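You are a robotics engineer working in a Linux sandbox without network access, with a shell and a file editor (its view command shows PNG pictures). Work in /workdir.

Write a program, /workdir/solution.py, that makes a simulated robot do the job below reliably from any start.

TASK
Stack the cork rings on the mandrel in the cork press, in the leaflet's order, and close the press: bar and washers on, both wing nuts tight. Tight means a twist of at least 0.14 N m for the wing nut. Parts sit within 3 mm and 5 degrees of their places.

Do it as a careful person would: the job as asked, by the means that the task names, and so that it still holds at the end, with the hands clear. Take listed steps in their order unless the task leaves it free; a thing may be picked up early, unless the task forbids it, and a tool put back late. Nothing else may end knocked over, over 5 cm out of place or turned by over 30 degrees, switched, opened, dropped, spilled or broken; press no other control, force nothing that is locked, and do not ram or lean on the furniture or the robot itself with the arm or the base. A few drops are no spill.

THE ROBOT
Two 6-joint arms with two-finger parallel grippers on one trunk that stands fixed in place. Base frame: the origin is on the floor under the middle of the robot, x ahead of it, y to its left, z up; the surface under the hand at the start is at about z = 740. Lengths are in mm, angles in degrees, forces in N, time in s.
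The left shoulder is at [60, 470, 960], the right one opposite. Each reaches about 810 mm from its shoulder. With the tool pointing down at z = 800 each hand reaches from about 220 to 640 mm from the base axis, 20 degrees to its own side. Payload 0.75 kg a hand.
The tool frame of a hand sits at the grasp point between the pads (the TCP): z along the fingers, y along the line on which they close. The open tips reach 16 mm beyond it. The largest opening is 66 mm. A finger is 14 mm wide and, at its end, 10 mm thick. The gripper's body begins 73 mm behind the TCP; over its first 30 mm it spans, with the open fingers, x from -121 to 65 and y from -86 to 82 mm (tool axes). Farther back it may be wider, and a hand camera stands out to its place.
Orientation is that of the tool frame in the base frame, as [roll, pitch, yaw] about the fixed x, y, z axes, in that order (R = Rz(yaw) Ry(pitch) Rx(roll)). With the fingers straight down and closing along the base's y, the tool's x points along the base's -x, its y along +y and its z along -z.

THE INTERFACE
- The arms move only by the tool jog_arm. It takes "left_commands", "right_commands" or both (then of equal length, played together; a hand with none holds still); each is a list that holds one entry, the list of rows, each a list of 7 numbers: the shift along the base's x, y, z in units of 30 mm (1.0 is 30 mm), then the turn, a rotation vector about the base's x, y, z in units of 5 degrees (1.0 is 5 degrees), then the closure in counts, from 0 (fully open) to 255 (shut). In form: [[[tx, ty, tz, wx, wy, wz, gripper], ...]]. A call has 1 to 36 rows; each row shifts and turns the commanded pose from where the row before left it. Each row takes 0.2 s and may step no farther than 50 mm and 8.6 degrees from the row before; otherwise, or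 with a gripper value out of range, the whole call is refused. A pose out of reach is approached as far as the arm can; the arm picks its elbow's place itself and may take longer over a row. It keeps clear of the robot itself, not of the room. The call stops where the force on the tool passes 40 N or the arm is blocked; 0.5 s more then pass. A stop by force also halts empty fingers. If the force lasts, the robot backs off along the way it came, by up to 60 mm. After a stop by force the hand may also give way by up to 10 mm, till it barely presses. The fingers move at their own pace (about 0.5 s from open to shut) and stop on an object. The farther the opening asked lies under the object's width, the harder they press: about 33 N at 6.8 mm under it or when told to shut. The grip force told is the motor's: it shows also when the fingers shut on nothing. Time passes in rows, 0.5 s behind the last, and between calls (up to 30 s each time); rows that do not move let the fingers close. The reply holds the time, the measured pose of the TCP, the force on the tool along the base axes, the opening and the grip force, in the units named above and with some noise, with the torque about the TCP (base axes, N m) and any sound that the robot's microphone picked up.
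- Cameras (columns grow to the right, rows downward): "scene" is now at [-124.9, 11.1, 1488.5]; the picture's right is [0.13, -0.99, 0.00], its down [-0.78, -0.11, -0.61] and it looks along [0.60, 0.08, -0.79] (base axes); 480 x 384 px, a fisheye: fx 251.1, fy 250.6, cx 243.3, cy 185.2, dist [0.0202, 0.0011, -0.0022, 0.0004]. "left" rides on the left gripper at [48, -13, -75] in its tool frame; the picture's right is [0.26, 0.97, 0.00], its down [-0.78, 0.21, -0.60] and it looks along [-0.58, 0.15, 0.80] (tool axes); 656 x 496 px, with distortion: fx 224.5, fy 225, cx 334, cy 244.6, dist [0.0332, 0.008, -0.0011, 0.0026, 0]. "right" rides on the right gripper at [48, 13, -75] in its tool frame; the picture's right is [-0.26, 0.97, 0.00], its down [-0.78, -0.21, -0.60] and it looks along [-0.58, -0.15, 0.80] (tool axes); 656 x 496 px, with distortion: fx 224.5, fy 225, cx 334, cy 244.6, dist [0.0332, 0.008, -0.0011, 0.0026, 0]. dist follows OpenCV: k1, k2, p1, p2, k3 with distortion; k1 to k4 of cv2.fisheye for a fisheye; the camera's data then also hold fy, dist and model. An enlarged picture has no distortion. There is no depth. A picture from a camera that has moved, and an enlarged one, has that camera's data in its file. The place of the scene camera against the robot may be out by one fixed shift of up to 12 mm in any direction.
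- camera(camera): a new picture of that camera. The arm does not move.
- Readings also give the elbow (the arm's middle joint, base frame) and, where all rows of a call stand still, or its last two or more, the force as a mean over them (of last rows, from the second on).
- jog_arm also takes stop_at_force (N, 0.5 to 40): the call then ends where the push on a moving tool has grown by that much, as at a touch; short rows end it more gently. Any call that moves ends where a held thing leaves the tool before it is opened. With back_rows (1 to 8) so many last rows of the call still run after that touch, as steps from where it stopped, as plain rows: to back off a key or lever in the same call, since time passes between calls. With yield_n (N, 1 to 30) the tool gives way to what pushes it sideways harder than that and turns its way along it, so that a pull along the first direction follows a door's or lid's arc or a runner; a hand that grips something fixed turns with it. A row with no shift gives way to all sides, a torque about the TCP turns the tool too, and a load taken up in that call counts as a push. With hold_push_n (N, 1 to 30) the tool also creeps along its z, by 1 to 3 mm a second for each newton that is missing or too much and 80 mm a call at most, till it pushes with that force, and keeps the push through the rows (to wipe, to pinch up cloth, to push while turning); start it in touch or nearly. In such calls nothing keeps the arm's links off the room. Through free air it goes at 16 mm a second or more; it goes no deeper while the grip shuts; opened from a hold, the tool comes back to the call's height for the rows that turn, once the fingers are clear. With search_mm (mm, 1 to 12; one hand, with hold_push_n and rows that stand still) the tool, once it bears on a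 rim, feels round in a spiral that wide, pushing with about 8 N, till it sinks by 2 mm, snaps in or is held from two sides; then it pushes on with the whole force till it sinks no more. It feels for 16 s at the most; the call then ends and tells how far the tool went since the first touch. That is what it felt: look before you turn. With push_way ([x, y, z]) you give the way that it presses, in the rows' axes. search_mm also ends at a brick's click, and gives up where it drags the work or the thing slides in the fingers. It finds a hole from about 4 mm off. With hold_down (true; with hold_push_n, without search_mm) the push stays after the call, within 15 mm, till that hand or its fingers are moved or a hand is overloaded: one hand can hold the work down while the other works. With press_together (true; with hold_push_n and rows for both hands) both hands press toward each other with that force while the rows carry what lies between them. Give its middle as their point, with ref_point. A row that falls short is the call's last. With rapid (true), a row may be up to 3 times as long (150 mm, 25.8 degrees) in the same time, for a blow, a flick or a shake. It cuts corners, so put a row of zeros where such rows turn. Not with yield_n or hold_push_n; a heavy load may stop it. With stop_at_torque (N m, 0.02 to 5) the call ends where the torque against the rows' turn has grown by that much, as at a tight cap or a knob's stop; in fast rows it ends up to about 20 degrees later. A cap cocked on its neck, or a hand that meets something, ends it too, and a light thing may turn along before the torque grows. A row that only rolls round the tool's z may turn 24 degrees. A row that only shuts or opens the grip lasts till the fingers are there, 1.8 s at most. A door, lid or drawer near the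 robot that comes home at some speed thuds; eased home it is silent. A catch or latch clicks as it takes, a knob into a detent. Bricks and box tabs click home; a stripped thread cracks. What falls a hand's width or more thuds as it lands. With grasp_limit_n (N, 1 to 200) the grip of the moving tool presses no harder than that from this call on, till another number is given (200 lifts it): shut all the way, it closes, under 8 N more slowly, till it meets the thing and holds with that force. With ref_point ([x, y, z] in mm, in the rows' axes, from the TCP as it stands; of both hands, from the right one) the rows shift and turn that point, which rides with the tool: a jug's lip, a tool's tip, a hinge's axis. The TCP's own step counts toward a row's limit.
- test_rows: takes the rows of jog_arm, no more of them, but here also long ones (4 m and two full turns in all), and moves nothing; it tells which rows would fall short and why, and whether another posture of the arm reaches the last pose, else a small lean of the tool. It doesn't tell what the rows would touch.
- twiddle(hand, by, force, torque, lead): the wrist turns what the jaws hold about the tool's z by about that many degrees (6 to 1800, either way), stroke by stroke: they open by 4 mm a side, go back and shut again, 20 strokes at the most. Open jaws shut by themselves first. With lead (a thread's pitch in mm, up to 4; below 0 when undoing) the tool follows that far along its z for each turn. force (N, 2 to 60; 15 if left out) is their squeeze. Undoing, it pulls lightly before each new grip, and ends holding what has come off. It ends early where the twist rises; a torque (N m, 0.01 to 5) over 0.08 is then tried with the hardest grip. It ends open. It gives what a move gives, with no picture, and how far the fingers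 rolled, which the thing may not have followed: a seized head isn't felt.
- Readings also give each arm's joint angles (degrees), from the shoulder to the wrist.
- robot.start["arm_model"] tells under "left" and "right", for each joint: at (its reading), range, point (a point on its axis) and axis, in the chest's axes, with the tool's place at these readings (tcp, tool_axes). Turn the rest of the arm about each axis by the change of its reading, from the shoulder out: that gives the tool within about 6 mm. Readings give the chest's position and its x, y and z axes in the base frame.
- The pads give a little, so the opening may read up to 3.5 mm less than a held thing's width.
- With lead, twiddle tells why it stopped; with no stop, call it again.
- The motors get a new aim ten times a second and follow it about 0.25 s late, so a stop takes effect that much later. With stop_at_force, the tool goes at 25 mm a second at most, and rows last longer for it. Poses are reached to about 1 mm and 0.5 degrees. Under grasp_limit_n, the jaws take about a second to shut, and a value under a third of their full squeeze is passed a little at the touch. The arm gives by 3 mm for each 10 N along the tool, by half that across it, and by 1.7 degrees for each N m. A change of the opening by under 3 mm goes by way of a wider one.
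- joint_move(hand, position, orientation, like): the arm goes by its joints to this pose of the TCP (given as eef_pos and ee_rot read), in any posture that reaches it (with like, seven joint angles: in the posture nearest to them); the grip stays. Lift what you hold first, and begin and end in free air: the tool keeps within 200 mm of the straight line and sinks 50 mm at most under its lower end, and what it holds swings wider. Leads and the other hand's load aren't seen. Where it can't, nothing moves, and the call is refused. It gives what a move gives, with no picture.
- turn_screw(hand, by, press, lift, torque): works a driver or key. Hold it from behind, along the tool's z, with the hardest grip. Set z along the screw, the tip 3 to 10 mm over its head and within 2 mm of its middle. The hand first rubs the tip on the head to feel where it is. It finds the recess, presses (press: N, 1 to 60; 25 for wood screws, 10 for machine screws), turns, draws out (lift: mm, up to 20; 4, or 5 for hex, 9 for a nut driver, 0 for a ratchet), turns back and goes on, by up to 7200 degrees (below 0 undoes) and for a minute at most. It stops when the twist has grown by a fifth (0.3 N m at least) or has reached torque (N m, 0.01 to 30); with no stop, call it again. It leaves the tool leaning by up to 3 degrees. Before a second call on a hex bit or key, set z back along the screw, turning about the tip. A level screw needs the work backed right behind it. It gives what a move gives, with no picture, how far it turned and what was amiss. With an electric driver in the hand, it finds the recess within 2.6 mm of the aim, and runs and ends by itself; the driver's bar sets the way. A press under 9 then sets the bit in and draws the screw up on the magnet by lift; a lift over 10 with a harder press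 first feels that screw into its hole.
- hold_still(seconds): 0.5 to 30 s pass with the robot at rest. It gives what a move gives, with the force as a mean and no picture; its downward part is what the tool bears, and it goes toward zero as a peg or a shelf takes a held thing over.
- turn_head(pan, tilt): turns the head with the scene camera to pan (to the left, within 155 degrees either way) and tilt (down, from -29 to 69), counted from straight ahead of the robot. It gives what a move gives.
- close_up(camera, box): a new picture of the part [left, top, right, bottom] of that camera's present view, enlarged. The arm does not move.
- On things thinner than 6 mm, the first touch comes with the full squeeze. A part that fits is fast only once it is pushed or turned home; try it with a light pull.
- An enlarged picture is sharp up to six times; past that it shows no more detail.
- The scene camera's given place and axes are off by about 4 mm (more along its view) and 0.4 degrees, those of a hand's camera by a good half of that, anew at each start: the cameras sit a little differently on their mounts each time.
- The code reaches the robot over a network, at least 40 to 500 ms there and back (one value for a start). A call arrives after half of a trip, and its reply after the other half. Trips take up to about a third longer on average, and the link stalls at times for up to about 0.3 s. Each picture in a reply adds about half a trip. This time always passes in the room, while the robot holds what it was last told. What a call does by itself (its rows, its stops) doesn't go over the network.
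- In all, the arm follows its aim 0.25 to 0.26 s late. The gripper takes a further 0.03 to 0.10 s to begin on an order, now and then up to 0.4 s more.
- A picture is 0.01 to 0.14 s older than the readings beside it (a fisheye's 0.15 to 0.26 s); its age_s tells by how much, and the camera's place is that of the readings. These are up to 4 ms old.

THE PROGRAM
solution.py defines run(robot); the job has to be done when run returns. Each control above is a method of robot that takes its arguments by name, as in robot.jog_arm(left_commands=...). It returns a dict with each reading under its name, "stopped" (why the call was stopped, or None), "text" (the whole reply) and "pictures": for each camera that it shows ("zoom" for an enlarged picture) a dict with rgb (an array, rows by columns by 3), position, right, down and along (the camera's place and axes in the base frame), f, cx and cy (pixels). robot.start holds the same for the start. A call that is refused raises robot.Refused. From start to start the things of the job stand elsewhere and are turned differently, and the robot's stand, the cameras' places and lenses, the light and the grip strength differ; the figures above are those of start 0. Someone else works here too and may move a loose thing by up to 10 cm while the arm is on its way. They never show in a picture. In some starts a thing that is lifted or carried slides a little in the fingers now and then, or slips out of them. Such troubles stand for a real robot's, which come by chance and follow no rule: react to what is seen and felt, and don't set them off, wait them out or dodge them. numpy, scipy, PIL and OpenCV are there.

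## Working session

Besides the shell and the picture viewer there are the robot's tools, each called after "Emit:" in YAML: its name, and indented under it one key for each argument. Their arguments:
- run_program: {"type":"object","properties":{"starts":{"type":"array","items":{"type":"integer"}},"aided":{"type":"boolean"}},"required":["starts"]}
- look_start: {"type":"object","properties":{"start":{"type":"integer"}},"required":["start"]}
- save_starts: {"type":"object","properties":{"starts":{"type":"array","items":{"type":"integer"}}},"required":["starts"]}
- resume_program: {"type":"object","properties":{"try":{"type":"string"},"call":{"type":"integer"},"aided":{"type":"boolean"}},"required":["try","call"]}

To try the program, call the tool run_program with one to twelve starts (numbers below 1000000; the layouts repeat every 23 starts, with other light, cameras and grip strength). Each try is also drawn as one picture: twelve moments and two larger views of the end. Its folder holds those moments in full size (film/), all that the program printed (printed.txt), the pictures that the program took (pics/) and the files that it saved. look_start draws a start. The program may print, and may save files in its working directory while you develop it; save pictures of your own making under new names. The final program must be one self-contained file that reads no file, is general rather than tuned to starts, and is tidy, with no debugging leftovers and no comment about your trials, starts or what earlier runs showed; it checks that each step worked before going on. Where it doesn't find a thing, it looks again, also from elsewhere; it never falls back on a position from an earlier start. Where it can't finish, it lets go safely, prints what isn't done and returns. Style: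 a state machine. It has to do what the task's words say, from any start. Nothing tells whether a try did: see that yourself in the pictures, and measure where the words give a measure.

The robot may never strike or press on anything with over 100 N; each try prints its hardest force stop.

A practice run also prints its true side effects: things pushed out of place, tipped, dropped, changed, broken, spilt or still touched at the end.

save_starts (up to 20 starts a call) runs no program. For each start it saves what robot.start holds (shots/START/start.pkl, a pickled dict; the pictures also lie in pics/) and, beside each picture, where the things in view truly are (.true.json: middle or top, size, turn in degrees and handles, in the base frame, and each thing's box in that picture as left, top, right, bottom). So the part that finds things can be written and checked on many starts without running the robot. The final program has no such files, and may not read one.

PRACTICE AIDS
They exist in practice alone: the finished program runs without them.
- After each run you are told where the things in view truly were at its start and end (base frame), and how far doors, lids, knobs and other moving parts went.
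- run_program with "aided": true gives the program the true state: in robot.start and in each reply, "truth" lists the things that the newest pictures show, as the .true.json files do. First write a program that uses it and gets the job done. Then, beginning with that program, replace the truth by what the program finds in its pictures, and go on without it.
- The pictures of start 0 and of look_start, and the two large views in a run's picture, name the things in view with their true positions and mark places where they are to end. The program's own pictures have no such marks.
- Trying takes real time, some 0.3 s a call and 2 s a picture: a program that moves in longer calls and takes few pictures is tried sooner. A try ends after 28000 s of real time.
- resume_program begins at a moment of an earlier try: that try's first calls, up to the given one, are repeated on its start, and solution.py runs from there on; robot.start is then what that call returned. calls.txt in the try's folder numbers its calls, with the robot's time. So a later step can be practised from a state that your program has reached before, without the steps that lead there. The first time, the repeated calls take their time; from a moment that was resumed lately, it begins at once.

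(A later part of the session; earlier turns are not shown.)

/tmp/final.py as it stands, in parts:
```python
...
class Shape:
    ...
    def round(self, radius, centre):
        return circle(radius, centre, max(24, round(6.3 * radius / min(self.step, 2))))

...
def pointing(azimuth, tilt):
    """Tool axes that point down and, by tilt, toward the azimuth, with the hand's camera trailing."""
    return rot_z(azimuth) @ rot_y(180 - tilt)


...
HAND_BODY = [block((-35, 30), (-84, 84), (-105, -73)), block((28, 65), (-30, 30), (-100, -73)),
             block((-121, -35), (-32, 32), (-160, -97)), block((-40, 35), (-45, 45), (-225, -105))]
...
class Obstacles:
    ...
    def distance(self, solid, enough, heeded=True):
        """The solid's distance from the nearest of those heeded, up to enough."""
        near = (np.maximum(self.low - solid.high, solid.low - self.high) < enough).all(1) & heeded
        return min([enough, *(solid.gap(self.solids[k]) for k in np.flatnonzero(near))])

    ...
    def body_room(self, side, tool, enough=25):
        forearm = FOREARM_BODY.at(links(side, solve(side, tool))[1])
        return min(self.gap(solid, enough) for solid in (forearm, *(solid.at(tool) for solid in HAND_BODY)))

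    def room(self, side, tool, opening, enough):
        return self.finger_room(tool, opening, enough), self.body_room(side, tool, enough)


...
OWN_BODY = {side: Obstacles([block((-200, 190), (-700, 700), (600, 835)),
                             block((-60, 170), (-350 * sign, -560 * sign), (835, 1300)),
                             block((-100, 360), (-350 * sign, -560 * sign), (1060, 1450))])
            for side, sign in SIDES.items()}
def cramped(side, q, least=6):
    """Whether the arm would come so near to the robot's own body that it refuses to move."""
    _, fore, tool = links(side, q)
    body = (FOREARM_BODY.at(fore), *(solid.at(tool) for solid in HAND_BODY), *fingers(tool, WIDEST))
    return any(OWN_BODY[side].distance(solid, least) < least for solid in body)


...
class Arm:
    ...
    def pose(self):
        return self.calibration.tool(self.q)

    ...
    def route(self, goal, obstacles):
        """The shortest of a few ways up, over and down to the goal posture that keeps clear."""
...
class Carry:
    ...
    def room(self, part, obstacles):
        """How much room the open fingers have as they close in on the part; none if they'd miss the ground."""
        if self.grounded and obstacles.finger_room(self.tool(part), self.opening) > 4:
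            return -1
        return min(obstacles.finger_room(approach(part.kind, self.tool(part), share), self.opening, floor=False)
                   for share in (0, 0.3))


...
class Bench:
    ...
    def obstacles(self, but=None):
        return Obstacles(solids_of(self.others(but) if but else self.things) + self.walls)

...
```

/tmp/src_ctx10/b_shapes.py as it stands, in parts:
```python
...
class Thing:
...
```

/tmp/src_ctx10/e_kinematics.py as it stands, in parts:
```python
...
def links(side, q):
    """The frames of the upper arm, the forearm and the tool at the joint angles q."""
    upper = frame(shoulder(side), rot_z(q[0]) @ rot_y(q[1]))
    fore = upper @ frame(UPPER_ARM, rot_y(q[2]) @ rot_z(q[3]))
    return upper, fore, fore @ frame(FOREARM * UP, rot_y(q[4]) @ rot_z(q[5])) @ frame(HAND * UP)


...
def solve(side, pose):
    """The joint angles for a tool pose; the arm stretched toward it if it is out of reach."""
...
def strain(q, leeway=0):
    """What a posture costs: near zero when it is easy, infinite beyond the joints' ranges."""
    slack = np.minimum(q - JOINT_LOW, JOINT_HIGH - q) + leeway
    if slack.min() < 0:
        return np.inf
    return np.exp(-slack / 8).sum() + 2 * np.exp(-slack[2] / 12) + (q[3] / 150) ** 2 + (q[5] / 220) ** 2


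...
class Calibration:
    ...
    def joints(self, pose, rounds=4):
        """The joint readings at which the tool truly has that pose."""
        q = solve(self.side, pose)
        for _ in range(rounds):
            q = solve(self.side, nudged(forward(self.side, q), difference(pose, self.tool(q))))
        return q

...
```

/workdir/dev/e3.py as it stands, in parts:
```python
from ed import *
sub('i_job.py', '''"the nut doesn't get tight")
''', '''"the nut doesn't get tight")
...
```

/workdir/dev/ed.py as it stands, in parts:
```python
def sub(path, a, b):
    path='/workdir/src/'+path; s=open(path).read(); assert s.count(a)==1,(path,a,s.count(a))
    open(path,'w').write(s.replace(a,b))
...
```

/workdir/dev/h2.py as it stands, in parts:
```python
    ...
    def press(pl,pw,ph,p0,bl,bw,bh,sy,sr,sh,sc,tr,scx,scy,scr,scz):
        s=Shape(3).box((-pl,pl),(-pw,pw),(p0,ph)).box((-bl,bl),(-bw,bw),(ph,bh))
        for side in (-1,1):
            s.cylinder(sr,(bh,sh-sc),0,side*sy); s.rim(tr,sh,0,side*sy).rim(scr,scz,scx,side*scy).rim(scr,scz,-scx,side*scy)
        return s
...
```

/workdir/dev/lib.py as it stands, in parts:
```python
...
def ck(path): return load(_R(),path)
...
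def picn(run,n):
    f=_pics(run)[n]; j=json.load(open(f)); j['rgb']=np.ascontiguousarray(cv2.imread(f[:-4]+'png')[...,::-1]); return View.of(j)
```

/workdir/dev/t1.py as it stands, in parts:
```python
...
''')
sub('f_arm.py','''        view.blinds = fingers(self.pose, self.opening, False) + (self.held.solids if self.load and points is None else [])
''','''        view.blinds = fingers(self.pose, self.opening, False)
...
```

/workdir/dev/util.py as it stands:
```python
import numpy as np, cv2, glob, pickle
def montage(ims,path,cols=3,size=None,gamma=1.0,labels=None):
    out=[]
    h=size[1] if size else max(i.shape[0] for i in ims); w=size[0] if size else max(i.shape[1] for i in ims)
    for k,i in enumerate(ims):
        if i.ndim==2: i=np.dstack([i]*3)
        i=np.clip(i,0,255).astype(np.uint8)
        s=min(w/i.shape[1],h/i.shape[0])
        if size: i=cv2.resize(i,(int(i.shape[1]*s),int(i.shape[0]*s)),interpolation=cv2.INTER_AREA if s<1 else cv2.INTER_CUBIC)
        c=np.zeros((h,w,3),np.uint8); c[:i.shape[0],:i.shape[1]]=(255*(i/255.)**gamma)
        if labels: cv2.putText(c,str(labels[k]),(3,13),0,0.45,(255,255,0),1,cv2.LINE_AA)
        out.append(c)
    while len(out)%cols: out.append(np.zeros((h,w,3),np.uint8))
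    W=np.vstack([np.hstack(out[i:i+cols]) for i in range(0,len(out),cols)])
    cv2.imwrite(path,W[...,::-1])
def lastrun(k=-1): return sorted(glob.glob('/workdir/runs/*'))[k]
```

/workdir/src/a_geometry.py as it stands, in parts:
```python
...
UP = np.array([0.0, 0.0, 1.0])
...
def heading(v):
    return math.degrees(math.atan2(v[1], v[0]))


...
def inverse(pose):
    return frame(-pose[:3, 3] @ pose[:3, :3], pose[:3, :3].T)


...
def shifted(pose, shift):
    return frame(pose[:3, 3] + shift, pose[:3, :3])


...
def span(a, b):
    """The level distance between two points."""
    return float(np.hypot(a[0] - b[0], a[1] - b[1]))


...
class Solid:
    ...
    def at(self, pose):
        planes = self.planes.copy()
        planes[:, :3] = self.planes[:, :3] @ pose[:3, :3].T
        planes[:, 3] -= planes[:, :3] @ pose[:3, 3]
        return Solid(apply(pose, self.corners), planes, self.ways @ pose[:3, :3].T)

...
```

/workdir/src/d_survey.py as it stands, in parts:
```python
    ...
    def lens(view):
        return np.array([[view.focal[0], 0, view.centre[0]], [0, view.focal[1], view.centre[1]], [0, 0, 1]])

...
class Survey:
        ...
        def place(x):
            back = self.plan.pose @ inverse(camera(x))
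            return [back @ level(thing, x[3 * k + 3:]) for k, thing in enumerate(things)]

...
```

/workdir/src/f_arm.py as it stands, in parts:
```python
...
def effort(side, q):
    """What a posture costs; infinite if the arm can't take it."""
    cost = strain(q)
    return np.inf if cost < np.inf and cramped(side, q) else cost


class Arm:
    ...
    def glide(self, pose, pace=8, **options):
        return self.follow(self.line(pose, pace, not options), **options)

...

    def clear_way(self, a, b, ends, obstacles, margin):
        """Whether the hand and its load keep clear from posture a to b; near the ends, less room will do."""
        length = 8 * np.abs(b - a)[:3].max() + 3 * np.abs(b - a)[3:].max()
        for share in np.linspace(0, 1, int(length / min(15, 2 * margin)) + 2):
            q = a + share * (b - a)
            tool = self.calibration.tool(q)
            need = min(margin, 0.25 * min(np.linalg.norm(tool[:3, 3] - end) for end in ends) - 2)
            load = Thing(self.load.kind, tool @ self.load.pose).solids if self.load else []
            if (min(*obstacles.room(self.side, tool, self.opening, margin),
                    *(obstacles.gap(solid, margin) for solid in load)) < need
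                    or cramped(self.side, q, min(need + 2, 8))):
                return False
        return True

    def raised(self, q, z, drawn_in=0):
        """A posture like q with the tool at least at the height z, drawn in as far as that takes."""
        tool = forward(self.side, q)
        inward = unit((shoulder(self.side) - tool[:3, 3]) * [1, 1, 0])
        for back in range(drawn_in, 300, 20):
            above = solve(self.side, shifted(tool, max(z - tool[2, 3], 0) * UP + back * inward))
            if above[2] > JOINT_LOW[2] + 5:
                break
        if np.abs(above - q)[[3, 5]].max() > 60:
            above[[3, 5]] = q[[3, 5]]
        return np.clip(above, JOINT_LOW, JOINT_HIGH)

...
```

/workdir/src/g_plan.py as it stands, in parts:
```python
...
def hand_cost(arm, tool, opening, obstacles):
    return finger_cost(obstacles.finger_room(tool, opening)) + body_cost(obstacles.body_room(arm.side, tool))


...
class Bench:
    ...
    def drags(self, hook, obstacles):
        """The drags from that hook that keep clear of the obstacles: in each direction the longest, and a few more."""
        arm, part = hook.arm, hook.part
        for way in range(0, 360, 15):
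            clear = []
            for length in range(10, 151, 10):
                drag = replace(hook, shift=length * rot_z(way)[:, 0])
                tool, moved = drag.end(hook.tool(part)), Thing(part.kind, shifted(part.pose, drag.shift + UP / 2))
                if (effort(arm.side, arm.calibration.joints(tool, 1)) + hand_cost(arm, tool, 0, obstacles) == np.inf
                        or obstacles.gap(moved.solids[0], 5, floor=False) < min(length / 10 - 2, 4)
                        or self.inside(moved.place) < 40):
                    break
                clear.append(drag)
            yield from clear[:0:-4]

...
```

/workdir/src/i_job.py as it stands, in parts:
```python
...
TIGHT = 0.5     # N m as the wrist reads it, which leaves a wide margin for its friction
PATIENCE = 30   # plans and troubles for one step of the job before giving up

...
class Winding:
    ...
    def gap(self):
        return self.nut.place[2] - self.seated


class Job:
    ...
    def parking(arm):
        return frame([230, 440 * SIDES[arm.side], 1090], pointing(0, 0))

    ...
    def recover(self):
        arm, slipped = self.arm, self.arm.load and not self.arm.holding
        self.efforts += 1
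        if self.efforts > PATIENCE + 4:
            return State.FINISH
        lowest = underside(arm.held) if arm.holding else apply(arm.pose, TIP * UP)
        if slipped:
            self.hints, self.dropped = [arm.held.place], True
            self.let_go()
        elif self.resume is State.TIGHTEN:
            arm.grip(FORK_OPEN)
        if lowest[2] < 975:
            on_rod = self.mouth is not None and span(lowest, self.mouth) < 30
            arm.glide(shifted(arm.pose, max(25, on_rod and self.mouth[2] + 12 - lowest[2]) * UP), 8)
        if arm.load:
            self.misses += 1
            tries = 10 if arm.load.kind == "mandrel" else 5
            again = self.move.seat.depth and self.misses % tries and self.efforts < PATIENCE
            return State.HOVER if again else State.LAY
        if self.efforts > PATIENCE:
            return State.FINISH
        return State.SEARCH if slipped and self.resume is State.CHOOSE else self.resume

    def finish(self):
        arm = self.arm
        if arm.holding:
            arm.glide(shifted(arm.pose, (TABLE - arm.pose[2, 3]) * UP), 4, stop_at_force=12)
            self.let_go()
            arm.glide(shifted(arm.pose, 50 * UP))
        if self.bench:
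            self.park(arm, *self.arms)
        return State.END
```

```bash
cd /workdir; for d in runs/03[5-9]_* runs/04[0-2]_*; do s=${d##*start}; [ $((s % 23)) = 7 ] && echo $d $(ls $d/ck | wc -l); done; cat dev/lib.py; sed -n 1,93p src/g_plan.py
```

```text
runs/038_start99 27
import glob, pickle, sys, time, json
for _f in sorted(glob.glob('/workdir/src/[a-y]_*.py')):
    exec(compile(open(_f).read(), _f, 'exec'), globals())
from util import montage, lastrun
np.set_printoptions(precision=2, suppress=True, linewidth=200)
def overlay(view, pts, box=None, k=2, cols=((0,255,255),(255,0,255),(0,255,0),(255,255,0)), gamma=1.0):
    im = view.rgb
    if box is None: box = (0, 0, im.shape[1], im.shape[0])
    box = [int(b) for b in box]
    M = np.float32([[k,0,-box[0]*k+(k-1)/2],[0,k,-box[1]*k+(k-1)/2]])
    im = cv2.warpAffine(im, M, (int((box[2]-box[0])*k), int((box[3]-box[1])*k)), flags=cv2.INTER_CUBIC)
    im = (255*(np.clip(im,0,255)/255.)**gamma).astype(np.uint8)
    for i, P in enumerate(pts):
        for u in (np.asarray(P).reshape(-1,2)-box[:2])*k+(k-1)/2:
            if np.abs(u).max()<1e4: cv2.circle(im, tuple(np.round(u*8).astype(int)), 6, cols[i%len(cols)], -1, cv2.LINE_AA, 3)
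    return im
exec(open('/workdir/dev/hooks.py').read())
class _R: start={}
def ck(path): return load(_R(),path)
def pic(path):
    f=sorted(glob.glob('/workdir/runs/'+path+'*.json'))[-1]; j=json.load(open(f)); j['rgb']=cv2.imread(f[:-4]+'png')[...,::-1]; return View.of(j)
def log(*a): print(*a)
@cache
def _pics(run):
    calls=[int(l.split()[0]) for l in open(f'/workdir/runs/{run}/calls.txt') if l.split()[-1] in ('camera','close_up')]
    F=sorted((f for f in glob.glob(f'/workdir/runs/{run}/pics/*.json') if not os.path.basename(f).startswith('000')),key=lambda f:int(os.path.basename(f).split('_')[0]))
    return dict(zip(calls[::-1],F[::-1])) if len(calls)>len(F) else dict(zip(calls,F))
def picn(run,n):
    f=_pics(run)[n]; j=json.load(open(f)); j['rgb']=np.ascontiguousarray(cv2.imread(f[:-4]+'png')[...,::-1]); return View.of(j)
# ---------------------------------------------------------------------------------------------
# Choosing how to take a part, how to set it down and where to look from.
# ---------------------------------------------------------------------------------------------

CORNER = np.array([8.5, 0, TIP])   # the fingertips' corner on the camera's side
ALL_ROUND = tuple(range(0, 360, 10))


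@dataclass(frozen=True)
class Hold:
    """A way to hold a part."""
    kind: str
    tilt: float               # of the fingers from the part's axis
    price: float              # what speaks against it
    width: float
    height: float             # of the fingertips' corner over the part's underside
    turns: tuple = ALL_ROUND  # about the part's axis
    aside: float = 0          # how far from the axis, toward the wrist
    firm: bool = True         # whether it will do for fitting the part

    def grip(self, turn=None, higher=0):
        """The tool's pose in the part's frame."""
        lift, axes, size = self.height + higher, pointing(0, self.tilt), HEIGHT[self.kind]
        behind = min(-5 * axes[0, 0], 0.35 * abs(size - lift) / math.tan(math.radians(max(self.tilt, 1))))
        return (frame(axes=rot_z(self.turns[0] if turn is None else turn))
                @ frame([-behind - self.aside, 0, lift - size / 2] - axes @ CORNER, axes))

    def levels(self, part):
        """What it costs to take the part so much higher up than the hold says."""
        if part.kind == "mandrel" and part.tilt > 45:
            return {}
        return {-2.5: 0, 0: 0.5} if part.kind == "washer" and part.tilt > 6 else LEVELS[part.kind]

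    def grounded(self, higher):
        """Whether the fingertips then have to touch what the part lies on."""
        return self.height + higher == 0

    def skews(self, part):
        """By how much the shutting fingers may turn the part."""
        return (0, -15, 15, -30, 30, -42, 42) if part.kind == "nut" and self.width < 20 and part.tilt < 10 else (0,)


class Pinch(Hold):
    """A nut that lies on its side, held by the tips of its wings; the tilt is from the vertical."""

    def grip(self, turn=None, higher=0):
        return (frame(9.55 * UP, ON_SIDE["nut"][:3, :3].T @ pointing(turn, self.tilt))
                @ frame([-np.interp(self.tilt, (-15, 15), (PAD_X[0] + 1.7, PAD_X[1] - 1.7)), 0, 3.3 - TIP]))

    def levels(self, part):
        return {0: 0}


class Scoop(Hold):
    """The mandrel taken as it lies, with the lowest corner of the fingertips level with its lowest line."""

    def grip(self, turn=None, higher=0):
        axes, corner = pointing(0, self.tilt), np.array([PAD_X[self.tilt > 90], 0, TIP])
        return (frame(axes=rot_z(self.turns[0] if turn is None else turn))
                @ frame([ROD - higher, 0, self.height - HEIGHT[self.kind] / 2] - axes @ corner, axes))

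    def levels(self, part):
        return {-4: 0, 0: 0.3} if part.tilt > 45 else {}

    def grounded(self, higher):
        return higher == 0


def holds(kind, prices, *more, way=Hold):
    return [way(kind, tilt, price, *more) for tilt, price in prices.items()]


RING_TILTS = {0: 0.4, 15: 0, 25: 0, 34: 0.1, 43: 0.4, 49: 0.8, 58: 1.5}
HOLDS = {
    "mandrel": (holds("mandrel", {25: 0.2, 35: 0, 43: 0, 55: 0.2, 62: 0.4, 70: 0.6}, 6.3, 50)
                + holds("mandrel", {55: 1, 62: 1, 70: 1}, 6.3, 110, ALL_ROUND, 0, False)
                + holds("mandrel", {55: 1.4, 62: 1.1, 70: 1, 76: 1.1}, 6.3, 54, (180,), way=Scoop)
                + holds("mandrel", dict.fromkeys(range(60, 121, 15), 1.5), 6.3, 88, (180,), 0, False, way=Scoop)),
    "bar": (holds("bar", {0: 0, 12: 0, 24: 0.1, 34: 0.3, 43: 0.7}, 30, 3, (-90, 90))
            + holds("bar", {12: 0.9, 24: 0.9, 34: 1.0, 43: 1.4}, 30, 3, (-90, 90), 25)
            + holds("bar", {0: 1.5, 15: 1.5, 30: 1.5, 43: 1.8}, 30, 3, (-90, 90), 55, False)
            + holds("bar", {0: 1.5, 15: 1.5, 30: 1.5}, 30, 3, (-90, 90), -55, False)),
    "washer": holds("washer", {0: 3.0, 10: 0, 15: 0, 20: 0.2, 30: 0.8, 40: 1.8}, 23.8, 0, ALL_ROUND, 1),
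    "nut": (holds("nut", {0: 0, 10: 0.1, 20: 0.3, 30: 0.8, 40: 1.3, 49: 2}, 14.8, 1.2, (0, 180))
            + holds("nut", {0: 1.2, 15: 1.2, 30: 1.2, 43: 1.5}, 3.4, 9.5, (0, 180), 10, False)
            + holds("nut", {0: 1.5, 15: 1.5, 30: 1.5, 43: 1.8}, 37.4, 9, (-90, 90), 0, False)),
    **{kind: holds(kind, RING_TILTS, 31.7, 2 if HEIGHT[kind] > 10 else 0.7) for kind in RINGS}}
# Pinches in which a nut can be set upright, and those in which it can only be laid down another way round.
RIGHTING = (holds("nut", {78: 0, 65: 0, 50: 0.3, 46: 0.8}, 37.4, 0, (90,), 0, False, way=Pinch)
            + holds("nut", {-68: 0.2, -57: 0.2, -42: 0.5, -38: 0.9}, 37.4, 0, (-90,), 0, False, way=Pinch))
SHIFTING = holds("nut", dict.fromkeys((-20, 0, 20, 40), 0), 37.4, 0, (-90, 90), 0, False, way=Pinch)
LEVELS = {"mandrel": {0: 0}, "washer": {0: 0}, "nut": {0: 0, 3: 0.5}, "bar": {0: 0, 3: 0.5, 6.5: 1.1},
          **{kind: {0: 0, 3: 0.5, 6.5: 1.3} if HEIGHT[kind] > 10 else {0: 0, 1.5: 0.4, 3: 1} for kind in RINGS}}
```

View /workdir/pics/a.jpg

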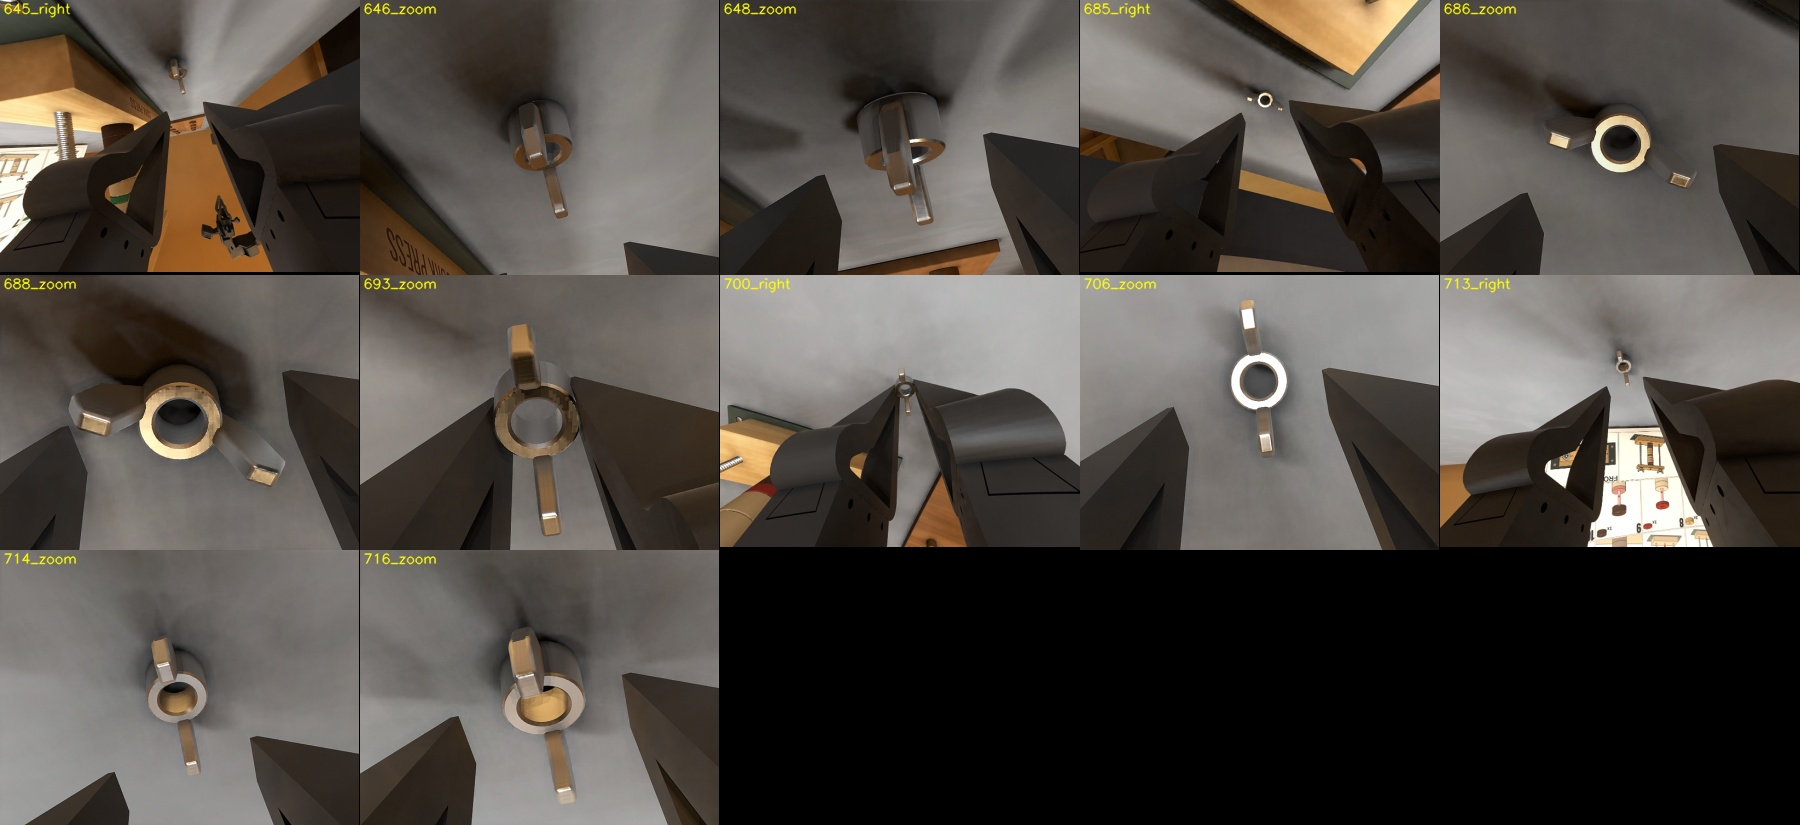

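```bash
cd /workdir/dev; ls ../runs/038_start99/ck | tr '\n' ' '; echo; grep -n "MOVE\|TROUBLE\|PLACED" ../runs/038_start99/log.txt | tail -14 | cut -c1-200
export OMP_NUM_THREADS=1 OPENBLAS_NUM_THREADS=1; cat > k10.py <<'EOF'
from lib import *
for f in sorted(glob.glob('/workdir/runs/038_start99/ck/*CHOOSE*')):
    j=ck(f.split('runs/')[1]); print(os.path.basename(f), len(j.bench.placed), [(t.kind,t.place.round(),round(heading(t.pose[:3,0]))) for t in j.bench.loose if t.kind=='nut'])
print(j.bench.press.place)
EOF
python3 k10.py | tail -8
```

```text
0049_SWEEP.pkl 0065_CHOOSE.pkl 0101_CHOOSE.pkl 0135_CHOOSE.pkl 0167_CHOOSE.pkl 0199_CHOOSE.pkl 0229_CHOOSE.pkl 0257_CHOOSE.pkl 0288_CHOOSE.pkl 0317_CHOOSE.pkl 0347_CHOOSE.pkl 0375_CHOOSE.pkl 0406_CHOOSE.pkl 0431_CHOOSE.pkl 0465_CHOOSE.pkl 0491_CHOOSE.pkl 0523_CHOOSE.pkl 0551_CHOOSE.pkl 0579_CHOOSE.pkl 0586_CHOOSE.pkl 0644_CHOOSE.pkl 0644_TIGHTEN.pkl 0719_TIGHTEN.pkl 0843_TIGHTEN.pkl 0933_TIGHTEN.pkl 0965_TIGHTEN.pkl 0992_FINISH.pkl 
432:[465 894s] MOVE right bar [ 482.91 -130.57  748.41] 1.48 12 0 30 44 0 to [371.26 -34.37 910.35]
456:[491 933s] PLACED bar 14 0.79 [ 1.12  0.31 -1.35  0.82 -1.13  0.21]
459:[491 933s] MOVE left washer [279.85  83.31 741.09] 0.88 10 1 23.8 37.8 0 to [371.55  23.63 918.35]
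483:[523 987s] PLACED washer 15 0.72 [ 0.57 -0.24 -2.85 -0.18 -0.11 -0.  ]
486:[523 987s] MOVE right washer [ 326.78 -150.27  741.14] 0.99 0 1 23.8 37.8 0 to [370.97 -92.37 918.35]
509:[551 1051s] PLACED washer 16 0.76 [ 1.18  0.43 -2.82  0.62 -0.27 -0.  ]
512:[551 1051s] MOVE right nut [ 521.83 -428.18  744.01] 0.0 0 0 14.8 28.8 0 to [370.97 -92.37 923.85]
536:[579 1096s] PLACED nut 17 0.58 [  0.96   0.59  -1.26   0.53   0.93 152.33]
539:[579 1096s] MOVE right nut [288.25 -63.06 745.46] 10.65 49 0 14.8 28.8 0 to [371.55  23.63 923.85]
544:[585 1138s] TROUBLE the nut lies otherwise than it seemed
548:[586 1165s] MOVE left nut [289.03 -63.25 744.2 ] 0.0 0 0 14.8 38.07 -42 to [371.55  23.63 923.85]
567:[614 1283s] TROUBLE the nut didn't take the thread
581:[628 1306s] TROUBLE the nut didn't take the thread
596:[644 1328s] PLACED nut 18 0.63 [ 0.62  0.43 -2.82 -0.24  0.25  0.23]
0465_CHOOSE.pkl 13 [('nut', array([288., -63., 745.]), 82), ('nut', array([ 522., -428.,  744.]), 72)]
0491_CHOOSE.pkl 14 [('nut', array([288., -63., 745.]), 82), ('nut', array([ 522., -428.,  744.]), 72)]
0523_CHOOSE.pkl 15 [('nut', array([288., -63., 745.]), 82), ('nut', array([ 522., -428.,  744.]), 72)]
0551_CHOOSE.pkl 16 [('nut', array([288., -63., 745.]), 82), ('nut', array([ 522., -428.,  744.]), 72)]
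0579_CHOOSE.pkl 17 [('nut', array([288., -63., 745.]), 82)]
0586_CHOOSE.pkl 17 [('nut', array([289., -63., 744.]), 77)]
0644_CHOOSE.pkl 18 []
[371.26 -34.37 740.  ]
```

```bash
cd /workdir/dev; export OMP_NUM_THREADS=1 OPENBLAS_NUM_THREADS=1; cat > k11.py <<'EOF'
from lib import *
import lib
lib.log=lambda *a:None
j=ck('038_start99/ck/0586_CHOOSE*'); b=j.bench; L,R=j.arms if j.arms[0].side=='left' else j.arms[::-1]
nut=b.loose[0]; print(nut.place,nut.tilt)
obs=b.obstacles()
v=picn('044_start306',594)
tool=v.pose@inverse(R.lens.pose if 0 else R.calibration.mount); q=solve('right',tool); print('tool',tool[:3,3],'z',tool[:3,2],'q',q)
# the low posture
for dz in (-9,0,25,50,75,100,125,150):
    t=shifted(tool,dz*UP+[-4,-4,0]); R.q=R.calibration.joints(t); R.opening=28.8
    t0=time.process_time(); way=R.route(solve('right',Job.parking(R)),obs)
    print(dz,R.q,'strain',strain(R.q),'cramped',cramped('right',R.q),[round(min(OWN_BODY['right'].distance(s.at(links('right',R.q)[2]),60) for s in HAND_BODY),1)],'room',np.round(obs.room('right',t,28.8,40),1),'route',way is not None and len(way),round(time.process_time()-t0,1))
EOF
python3 k11.py; sed -n 1,90p ../src/e_kinematics.py
```

```text
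[289.03 -63.25 744.2 ] 0.0
tool [293.98 -74.5  766.82] z [-0.11  0.74 -0.67] q [  44.2    35.66  118.02   98.95   37.63 -143.18]
-9 [  44.47   37.47  117.31   98.48   38.19 -143.71] strain 1.0322513515179677 cramped False [np.float64(22.5)] room [0.6 2.4] route 3 0.8
0 [  44.47   35.9   117.69   96.98   38.01 -141.8 ] strain 0.991216346424149 cramped False [np.float64(22.5)] room [6.2 2.4] route 3 0.9
25 [  44.47   31.59  118.5    92.46   37.64 -136.09] strain 0.889369564244195 cramped False [np.float64(22.6)] room [11.6  2.4] route 3 0.9
50 [  44.48   27.43  118.89   87.55   37.54 -129.89] strain 0.7987163298100309 cramped False [np.float64(22.6)] room [19.3 -0.4] route 3 0.7
75 [  44.49   23.44  118.89   82.36   37.79 -123.33] strain 0.7138619129964167 cramped False [np.float64(29.9)] room [ 19.5 -11.9] route False 5.9
100 [  44.51   19.66  118.47   77.06   38.42 -116.58] strain 0.6328106141631553 cramped False [np.float64(54.8)] room [19.8 -8.6] route False 6.3
125 [  44.52   16.15  117.64   71.82   39.48 -109.85] strain 0.5559444448300888 cramped False [60] room [20.1  8.1] route 1 0.1
150 [  44.54   12.92  116.41   66.83   40.94 -103.3 ] strain 0.48472000497543716 cramped False [60] room [21.1 24.8] route 1 0.1
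# ---------------------------------------------------------------------------------------------
# The arm's kinematics, and how its true pose differs from its readings.
# ---------------------------------------------------------------------------------------------

SIDES = {"left": 1, "right": -1}
UPPER_ARM, FOREARM, HAND = np.array([59.55, 0, 300]), 300.0, 199.7
JOINT_LOW, JOINT_HIGH = np.array([-100, -95, 26, -160, 15, -165]), np.array([100, 68, 170, 160, 118, 165])


def shoulder(side):
    return np.array([60.0, 470.0 * SIDES[side], 960.0])


def links(side, q):
    """The frames of the upper arm, the forearm and the tool at the joint angles q."""
    upper = frame(shoulder(side), rot_z(q[0]) @ rot_y(q[1]))
    fore = upper @ frame(UPPER_ARM, rot_y(q[2]) @ rot_z(q[3]))
    return upper, fore, fore @ frame(FOREARM * UP, rot_y(q[4]) @ rot_z(q[5])) @ frame(HAND * UP)


def forward(side, q):
    return links(side, q)[2]


def solve(side, pose):
    """The joint angles for a tool pose; the arm stretched toward it if it is out of reach."""
    wrist = pose[:3, 3] - HAND * pose[:3, 2] - shoulder(side)
    a, d = np.linalg.norm(UPPER_ARM), np.linalg.norm(wrist)
    lean = angle_between(wrist, UP)
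    inner, outer = (math.degrees(math.acos(max(-1, min(1, (u * u + d * d - v * v) / (2 * u * d)))))
                    for u, v in ((a, FOREARM), (FOREARM, a)))
    pitch = lean - inner - angle_between(UPPER_ARM, UP)
    hand = (rot_z(heading(wrist)) @ rot_y(lean + outer)).T @ pose[:3, :3]
    return np.array([heading(wrist), pitch, lean + outer - pitch, heading(hand[:, 2]),
                     angle_between(hand[:, 2], UP), heading([-hand[2, 0], hand[2, 1]])])


def strain(q, leeway=0):
    """What a posture costs: near zero when it is easy, infinite beyond the joints' ranges."""
    slack = np.minimum(q - JOINT_LOW, JOINT_HIGH - q) + leeway
    if slack.min() < 0:
        return np.inf
    return np.exp(-slack / 8).sum() + 2 * np.exp(-slack[2] / 12) + (q[3] / 150) ** 2 + (q[5] / 220) ** 2


def pointing(azimuth, tilt):
    """Tool axes that point down and, by tilt, toward the azimuth, with the hand's camera trailing."""
    return rot_z(azimuth) @ rot_y(180 - tilt)


class Calibration:
    """A Kalman filter for where one hand and its camera truly are, given the arm's readings."""

    OFFSET, SAG, BASE, MOUNT, LOCAL = (slice(6 * k, 6 * k + 6) for k in range(5))
    SPREAD = np.array([3, 3, 3, 3, 3, 3, 0.01, 0.6, 0.8, 2, 2, 2, 12, 12, 8, 0.2, 0.2, 0.01,
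                       2.5, 2.5, 2.5, 0.22, 0.22, 0.22, 0.6, 0.6, 0.6, 0.15, 0.15, 0.15])
    PICTURE_NOISE = np.diag([0.4, 0.4, 0.4, 0.1, 0.1, 0.1]) ** 2

    def __init__(self, side, mount):
        self.side, self.mount = side, mount
        self.x, self.covariance = np.zeros(30), np.diag(self.SPREAD ** 2)
        self.posture = np.zeros(6)

    def weight_torques(self, q):
        upper, fore, tool = links(self.side, q)
        wrist = apply(fore, FOREARM * UP)
        pitch_axis = (tool[:3, :3] @ rot_z(-q[5]))[:, 1]
        joints = [(upper[:3, 3], upper[:3, 1]), (fore[:3, 3], upper[:3, 1]),
                  (wrist, fore[:3, 2]), (wrist, pitch_axis), (wrist, tool[:3, 2])]
        masses = [(apply(tool, [-20, 0, -110]), 0.7), ((fore[:3, 3] + wrist) / 2, 0.6),
                  (apply(upper, UPPER_ARM / 2), 0.8)]
        return np.array([0] + [sum(0.0098 * mass * (axis[1] * (place - point)[0] - axis[0] * (place - point)[1])
                                   for place, mass in masses[:count])
                               for (point, axis), count in zip(joints, (3, 2, 1, 1, 1))])

    def tool(self, q, x=None):
        """The true tool pose at the joint readings q."""
        x = self.x if x is None else x
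        pose = forward(self.side, q + x[self.OFFSET] + x[self.SAG] * self.weight_torques(q))
        base = frame(shoulder(self.side))
        return nudged(nudged(base, x[self.BASE]) @ inverse(base) @ pose, x[self.LOCAL] * self.kinship(q))

    def camera(self, q, x=None):
        x = self.x if x is None else x
        return self.tool(q, x) @ nudged(self.mount, x[self.MOUNT])

    def joints(self, pose, rounds=4):
        """The joint readings at which the tool truly has that pose."""
        q = solve(self.side, pose)
        for _ in range(rounds):
```

```bash
cd /workdir/dev; python3 - <<'EOF'
from ed import *
sub('f_arm.py', '''    def clear_way(self, a, b, ends, obstacles, margin):
''', '''    def room(self, tool, obstacles, enough):
        """The room that the fingers with their load would have in that pose, and that of the hand's body."""
        load = Thing(self.load.kind, tool @ self.load.pose).solids if self.load else []
        tips, body = obstacles.room(self.side, tool, self.opening, enough)
        return min([tips, *(obstacles.gap(solid, enough) for solid in load)]), body

    def clear_way(self, a, b, ends, obstacles, margin):
''')
sub('f_arm.py', '''            load = Thing(self.load.kind, tool @ self.load.pose).solids if self.load else []
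            if (min(*obstacles.room(self.side, tool, self.opening, margin),
                    *(obstacles.gap(solid, margin) for solid in load)) < need
                    or cramped(self.side, q, min(need + 2, 8))):
''', '''            if min(self.room(tool, obstacles, margin)) < need or cramped(self.side, q, min(need + 2, 8)):
''')
sub('f_arm.py', '''    def raised(self, q, z, drawn_in=0):
''', '''    def way_out(self, obstacles, length=25):
        """A short step toward free air: straight up or, if the hand's body lacks room there, the roomiest way."""
        start = self.pose
        tight = min(self.room(start, obstacles, 20)[0], 4) - 1

        def crowding(step):
            poses = [shifted(start, share * step) for share in (0.25, 0.5, 0.75, 1)]
            tips, body = np.array([self.room(pose, obstacles, 20) for pose in poses]).T
            return np.exp(-body / 5).mean() + np.maximum(tight - tips, 0).sum()

        if crowding(length * UP) < 0.15:
            return length * UP
        steps = [length * pointing(way, 180 - lean)[:, 2] for way in range(0, 360, 30) for lean in (30, 60, 85)]
        return min((step for step in steps if effort(self.side, self.calibration.joints(shifted(start, step))) < np.inf),
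                   key=lambda step: crowding(step) - 0.1 * step[2] / length, default=length * UP)

    def raised(self, q, z, drawn_in=0):
''')
sub('i_job.py', '''        if lowest[2] < 975:
            on_rod = self.mouth is not None and span(lowest, self.mouth) < 30
            arm.glide(shifted(arm.pose, max(25, on_rod and self.mouth[2] + 12 - lowest[2]) * UP), 8)
''', '''        if self.bench and lowest[2] < 975:
            arm.glide(shifted(arm.pose, self.retreat(lowest)), 8)
''')
sub('i_job.py', '''    def finish(self):
''', '''    def retreat(self, lowest):
        """The step that frees the hand, whose lowest point or load is there: off a rod it goes straight up."""
        if self.mouth is not None and span(lowest, self.mouth) < 30 and lowest[2] > self.bench.press.place[2] + 15:
            return max(25, self.mouth[2] + 12 - lowest[2]) * UP
        return self.arm.way_out(self.bench.obstacles())

    def finish(self):
''')
EOF
export OMP_NUM_THREADS=1 OPENBLAS_NUM_THREADS=1; cat > k12.py <<'EOF'
from lib import *
import lib
lib.log=lambda *a:None
j=ck('038_start99/ck/0586_CHOOSE*'); b=j.bench; L,R=j.arms
obs=b.obstacles()
v=picn('044_start306',594)
tool=v.pose@inverse(R.calibration.mount)
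for off in ([-4,-4,-9],[0,-4,-9],[2,-4,-9],[-8,-4,-9],[-4,-4,60],[-4,-4,80]):
    t=shifted(tool,off); R.opening=28.8; print('from',off)
    for k in range(8):
        R.q=R.calibration.joints(t); t0=time.process_time()
        way=R.route(solve('right',Job.parking(R)),obs) if k<4 else None
        t1=time.process_time(); step=R.way_out(obs)
        print('  ',k,t[:3,3].round(),'room',np.round(R.room(t,obs,40),1),'route',way is not None,'step',step.round(),round(t1-t0,1),round(time.process_time()-t1,1))
        t=shifted(t,step)
EOF
python3 k12.py; grep -n "BLOCK_TOP *[,=]" ../src/b_shapes.py
```

```text
from [-4, -4, -9]
   0 [290. -79. 758.] room [0.6 2.4] route True step [ -0. -22.  13.] 0.9 0.3
   1 [ 290. -100.  770.] room [ 9.1 19.3] route True step [ 0.  0. 25.] 0.7 0.0
   2 [ 290. -100.  795.] room [20.1 21.2] route True step [ 0.  0. 25.] 0.3 0.0
   3 [ 290. -100.  820.] room [22.3 10.8] route True step [ -0. -12.  22.] 0.1 0.2
   4 [ 290. -113.  842.] room [24.2 19.4] route False step [ 0.  0. 25.] 0.0 0.0
   5 [ 290. -113.  867.] room [24.5 16.7] route False step [ 0.  0. 25.] 0.0 0.0
   6 [ 290. -113.  892.] room [27.9 33.4] route False step [ 0.  0. 25.] 0.0 0.0
   7 [ 290. -113.  917.] room [33.3 40. ] route False step [ 0.  0. 25.] 0.0 0.0
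from [0, -4, -9]
   0 [294. -79. 758.] room [0.6 2.9] route True step [ -0. -22.  13.] 0.8 0.3
   1 [ 294. -100.  770.] room [ 9.1 19. ] route True step [ 0.  0. 25.] 0.5 0.0
   2 [ 294. -100.  795.] room [16.4 20.4] route True step [ 0.  0. 25.] 0.3 0.0
   3 [ 294. -100.  820.] room [19.1 11.2] route True step [ -0. -12.  22.] 0.1 0.2
   4 [ 294. -113.  842.] room [20.2 19.4] route False step [ 0.  0. 25.] 0.0 0.0
   5 [ 294. -113.  867.] room [20.5 17.1] route False step [ 0.  0. 25.] 0.0 0.0
   6 [ 294. -113.  892.] room [24.3 33.8] route False step [ 0.  0. 25.] 0.0 0.0
   7 [ 294. -113.  917.] room [29.7 40. ] route False step [ 0.  0. 25.] 0.0 0.0
from [2, -4, -9]
   0 [296. -79. 758.] room [-0.9  3.2] route True step [ -0. -22.  13.] 0.7 0.3
   1 [ 296. -100.  770.] room [ 9.1 18.8] route True step [ 0.  0. 25.] 0.5 0.0
   2 [ 296. -100.  795.] room [14.6 20. ] route True step [ 0.  0. 25.] 0.3 0.0
   3 [ 296. -100.  820.] room [19.1 11.3] route True step [ -0. -12.  22.] 0.3 0.2
   4 [ 296. -113.  842.] room [19.9 19.4] route False step [ 0.  0. 25.] 0.0 0.0
   5 [ 296. -113.  867.] room [18.5 17.3] route False step [ 0.  0. 25.] 0.0 0.0
   6 [ 296. -113.  892.] room [22.5 34. ] route False step [ 0.  0. 25.] 0.0 0.0
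   7 [ 296. -113.  917.] room [27.9 40. ] route False step [ 0.  0. 25.] 0.0 0.0
from [-8, -4, -9]
   0 [286. -79. 758.] room [0.6 1.8] route True step [ -0. -22.  13.] 0.8 0.3
   1 [ 286. -100.  770.] room [ 9.1 19.6] route True step [ 0.  0. 25.] 0.5 0.0
   2 [ 286. -100.  795.] room [23.3 22. ] route True step [ 0.  0. 25.] 0.5 0.0
   3 [ 286. -100.  820.] room [26.2 10.5] route True step [ -0. -12.  22.] 0.1 0.2
   4 [ 286. -113.  842.] room [28.1 19.5] route False step [ 0.  0. 25.] 0.0 0.0
   5 [ 286. -113.  867.] room [28.4 16.2] route False step [ 0.  0. 25.] 0.0 0.0
   6 [ 286. -113.  892.] room [31.6 32.9] route False step [ 0.  0. 25.] 0.0 0.0
   7 [ 286. -113.  917.] room [37. 40.] route False step [ 0.  0. 25.] 0.0 0.0
from [-4, -4, 60]
   0 [290. -79. 827.] room [19.4 -7.8] route False step [ -0. -25.   2.] 5.8 0.3
   1 [ 290. -103.  829.] room [22.8 10.2] route True step [ 0.  0. 25.] 0.1 0.0
   2 [ 290. -103.  854.] room [23.  13.9] route True step [ 0.  0. 25.] 0.1 0.0
   3 [ 290. -103.  879.] room [23.3 17.9] route True step [ 0.  0. 25.] 0.1 0.0
   4 [ 290. -103.  904.] room [27.2 34.6] route False step [ 0.  0. 25.] 0.0 0.0
   5 [ 290. -103.  929.] room [32.6 40. ] route False step [ 0.  0. 25.] 0.0 0.0
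   6 [ 290. -103.  954.] room [38. 40.] route False step [ 0.  0. 25.] 0.0 0.0
   7 [ 290. -103.  979.] room [40 40] route False step [ 0.  0. 25.] 0.0 0.0
from [-4, -4, 80]
   0 [290. -79. 847.] room [19.6 -8.6] route False step [ -0. -22.  13.] 5.9 0.3
   1 [ 290. -100.  859.] room [22.7  9.2] route True step [ 0.  0. 25.] 0.1 0.0
   2 [ 290. -100.  884.] room [22.9 19. ] route True step [ 0.  0. 25.] 0.1 0.0
   3 [ 290. -100.  909.] room [27.2 35.7] route True step [ 0.  0. 25.] 0.1 0.0
   4 [ 290. -100.  934.] room [32.6 40. ] route False step [ 0.  0. 25.] 0.0 0.0
   5 [ 290. -100.  959.] room [38. 40.] route False step [ 0.  0. 25.] 0.0 0.0
   6 [ 290. -100.  984.] room [40 40] route False step [ 0.  0. 25.] 0.0 0.0
   7 [ 290. -100. 1009.] room [40 40] route False step [ 0.  0. 25.] 0.0 0.0
81:BLOCK_TOP, STUD_TOP, STUD_Y = 30.0, 186.0, 58.0   # in the press's frame, which lies on the table
117:        shape.cylinder(3.9, (BLOCK_TOP, STUD_TOP), 0, side * STUD_Y, (0, 0.9))
```

```bash
cd /workdir/dev; python3 - <<'EOF'
from ed import *
sub('i_job.py', ''' < 30 and lowest[2] > self.bench.press.place[2] + 15:
''', ''' < 30:
''')
sub('i_job.py', '''        """The step that frees the hand, whose lowest point or load is there: off a rod it goes straight up."""
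''', '''        """The step that frees the hand, given its lowest point or that of its load; off a rod it is straight up."""
''')
sub('g_plan.py', '''                if (effort(arm.side, arm.calibration.joints(tool, 1)) + hand_cost(arm, tool, 0, obstacles) == np.inf
''', '''                if (effort(arm.side, arm.calibration.joints(tool, 1)) + hand_cost(arm, tool, 0, obstacles) == np.inf
                        or obstacles.body_room(arm.side, shifted(tool, 35 * UP), 4) < 4
''')
sub('i_job.py', 'PATIENCE = 30 ', 'PATIENCE = 40 ')
EOF
cd /workdir; python3 - <<'EOF'
for s in range(301,306):
    L=[l.split() for l in open(f'runs/044_start{s}/calls.txt')]
    t0=0; big=[]
    for l in L:
        t=float(l[1])
        if t-t0>14: big.append(f'{l[0]}:{t-t0:.0f}')
        t0=t
    print(s,len(L),'anchors',sum(l[3]=='joint_move' for l in L),'slow',' '.join(big))
EOF
cat > dev/show3.py <<'EOF'
import sys,glob,cv2,os
from util import *
n=lambda f:int(os.path.basename(f).split('_')[0])
D=sorted(glob.glob('/workdir/runs/'+sys.argv[1]+'_*')); F=[sorted(glob.glob(d+'/pics/*zoom.png'),key=n)[-1] for d in D]
montage([cv2.imread(f)[...,::-1] for f in F],'/workdir/pics/a.jpg',3,(480,367),labels=[d.split('_')[-1] for d in D])
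EOF
cd dev; python3 show3.py 044
```

```text
301 934 anchors 11 slow 14:28
302 1104 anchors 15 slow 14:31 398:28 593:20
303 1175 anchors 11 slow 14:26 673:25 686:16 691:27
304 1198 anchors 16 slow 14:31 644:32 673:32 769:22
305 1011 anchors 9 slow 14:29 331:17 338:14 351:21
```

```bash
cd /workdir; cat src/h_hand.py | sed -n 100,205p
```

```text
            aim = (4 - min(height, 0)) * arc
        arm.sink(np.r_[aim - offset, rotvec(axes @ arm.held.pose[:3, :3].T)], foot)
        reached = (underside(arm.held) - mouth)[2]
        stalled = max(stalled + reached - aim[2] - (height - reached), 0) if reached < 2 else 0
        log('  sink', aim[2], '->', underside(arm.held) - mouth, 'miss', (underside(arm.held) - mouth + reached * arc)[:2], arm.bearing, stalled)
    return arm.holding and (underside(arm.held) - mouth)[2] < -depth


def learn_from_touch(arm, mouth):
    """The mandrel's foot rests beside its hole, so a picture tells just where it is in the hand."""
    view = arm.look([mouth], 22)
    if inspect(arm, view):
        foot = view.hit(view.project(underside(arm.held)), mouth[2])
        log('touch', foot - underside(arm.held), foot - mouth)
        shot(view, [arm.held], 'touch')
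        if 1.2 < span(foot, mouth) < 15:
            foot, old, axis = apply(inverse(arm.pose), foot), underside(arm.load), arm.load.pose[:3, 2]
            new = unit(old + axis * ((PAD - old) @ axis) - foot)
            arm.load = Thing("mandrel", frame(foot + HEIGHT["mandrel"] / 2 * new,
                                              swing(axis, new) @ arm.load.pose[:3, :3]))


def start_thread(arm):
    """Turn the held nut a little on its stud; tells whether it then withstands a light pull."""
    foot = underside(arm.load)
    for _ in range(3):
        arm.sink(np.array([0, 0, -1.0, 0, 0, -11]), foot)
    height = underside(arm.held)[2]
    lift = np.eye(6)[1] * (arm.slack[1] + 2.4)
    arm.follow([arm.q - share * lift + np.eye(6)[1] * arm.slack[1] for share in (0.5, 1)], touch=True)
    rise = underside(arm.held)[2] - height
    log('pull', rise, arm.bearing, arm.slack)
    return arm.holding and rise < 4.5


def sight_fitted(arm, part, solids):
    """What a close-up shows of a part in the press; a nut may be turned any way."""
    if part.kind == "nut":
        view = arm.look([part.place], 30)
        guesses = [part.pose @ frame(axes=rot_z(yaw)) for yaw in range(0, 180, 10)]
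        found = best_match(view, "nut", guesses, 4, [2, 2, 2, 2, 2, 8], (), len(guesses))[1]
    else:
        view = arm.look([underside(part) + HOLE_DEPTH * (part.kind == "mandrel") * UP], EXTENT[part.kind] + 15)
        rocking = ROCKING.get(part.kind, 0)
        guesses = [shifted(part.pose, z * UP) for z in sorted({0, -rocking, rocking})]
        found = best_match(view, part.kind, guesses, 5, [2, 2, 2, 2 + rocking, 2, 3], solids)[1]
    log('fitted', part.kind, found.score, found.place - part.place, found.place[2], found.tilt, wrap(heading(found.pose[:3, 0]), 180))
    shot(view, [found], 'fitted')
    return found


# ---------------------------------------------------------------------------------------------
# Turning a wing nut: the half-open fingers stand astride its wings, like a fork, and the wrist rolls.
# ---------------------------------------------------------------------------------------------

FORK_SHUT, FORK_OPEN = 20, 46   # the fingers' openings astride the wings and clear of them
BACKLASH = 44                   # how far the fork rolls before it meets the wings
STROKE_END = 120                # the wrist's roll at the end of a stroke


def fork_pose(nut, axes, roll=0):
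    """The tool's pose with the fingertips on either side of the nut's wings."""
    return frame(nut.place + 2.5 * UP, axes @ rot_z(roll)) @ frame(-TIP * UP)


def plan_fork(arm, nut, obstacles):
    """The best axes for this arm's hand to turn the nut with: (cost, axes)."""
    def crowding(_, axes):
        return max(body_cost(obstacles.body_room(arm.side, fork_pose(nut, axes, roll))) for roll in range(-90, 121, 30))

    stances = [((tilt / 20) ** 2, pointing(heading(nut.place - shoulder(arm.side)), tilt)) for tilt in range(0, 36, 3)]
    return best_posture(arm, [(price, backed(fork_pose(nut, axes), 15), axes) for price, axes in stances], crowding)


def straddle(arm, nut, axes):
    """Set the fork astride the nut's wings; gives the wrist's roll at which it will meet them, or None."""
    def along_wings():
        return arm.q[5] + heading(nut.pose[:3, 0] @ arm.pose[:3, :3])

    def miss():
        return apply(arm.pose, TIP * UP) - apply(fork_pose(nut, axes), TIP * UP)

    wings = wrap(along_wings() + 30, 180) - 30
    arm.roll(max(wings, -100) - arm.q[5])
    if np.hypot(*miss()[:2]) > 1.8 or abs(miss()[2]) > 2.5:
        arm.settle(fork_pose(nut, axes, heading(arm.pose[:3, 0] @ axes)), TIP * UP, 0.8, 1.2)
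        arm.relax()
    log('fork', wings, arm.q, miss(), arm.bearing)
    if np.linalg.norm(miss()) > 5 or arm.stopped or not arm.grip(FORK_SHUT) or arm.opening > FORK_SHUT + 3:
        return None
    return wings + BACKLASH


def wind(arm, contact, most):
    """Roll the fork on from before its contact, step by step, till the twist is that great; gives the twist."""
    arm.roll(contact - 12 - arm.q[5], 12)
    twist = 0
    while arm.q[5] < STROKE_END and twist < most:
        step = 2 if twist > 0.36 else 4 if twist > 0.13 or arm.q[5] < contact + 14 else 12
        if not arm.roll(step, 4):
            break
        twist = -arm.torque @ arm.pose[:3, 2]
        log('  twist', arm.q[5], twist, wrap(solve(arm.side, arm.aim) - arm.q)[5], arm.opening)
    return twist
```

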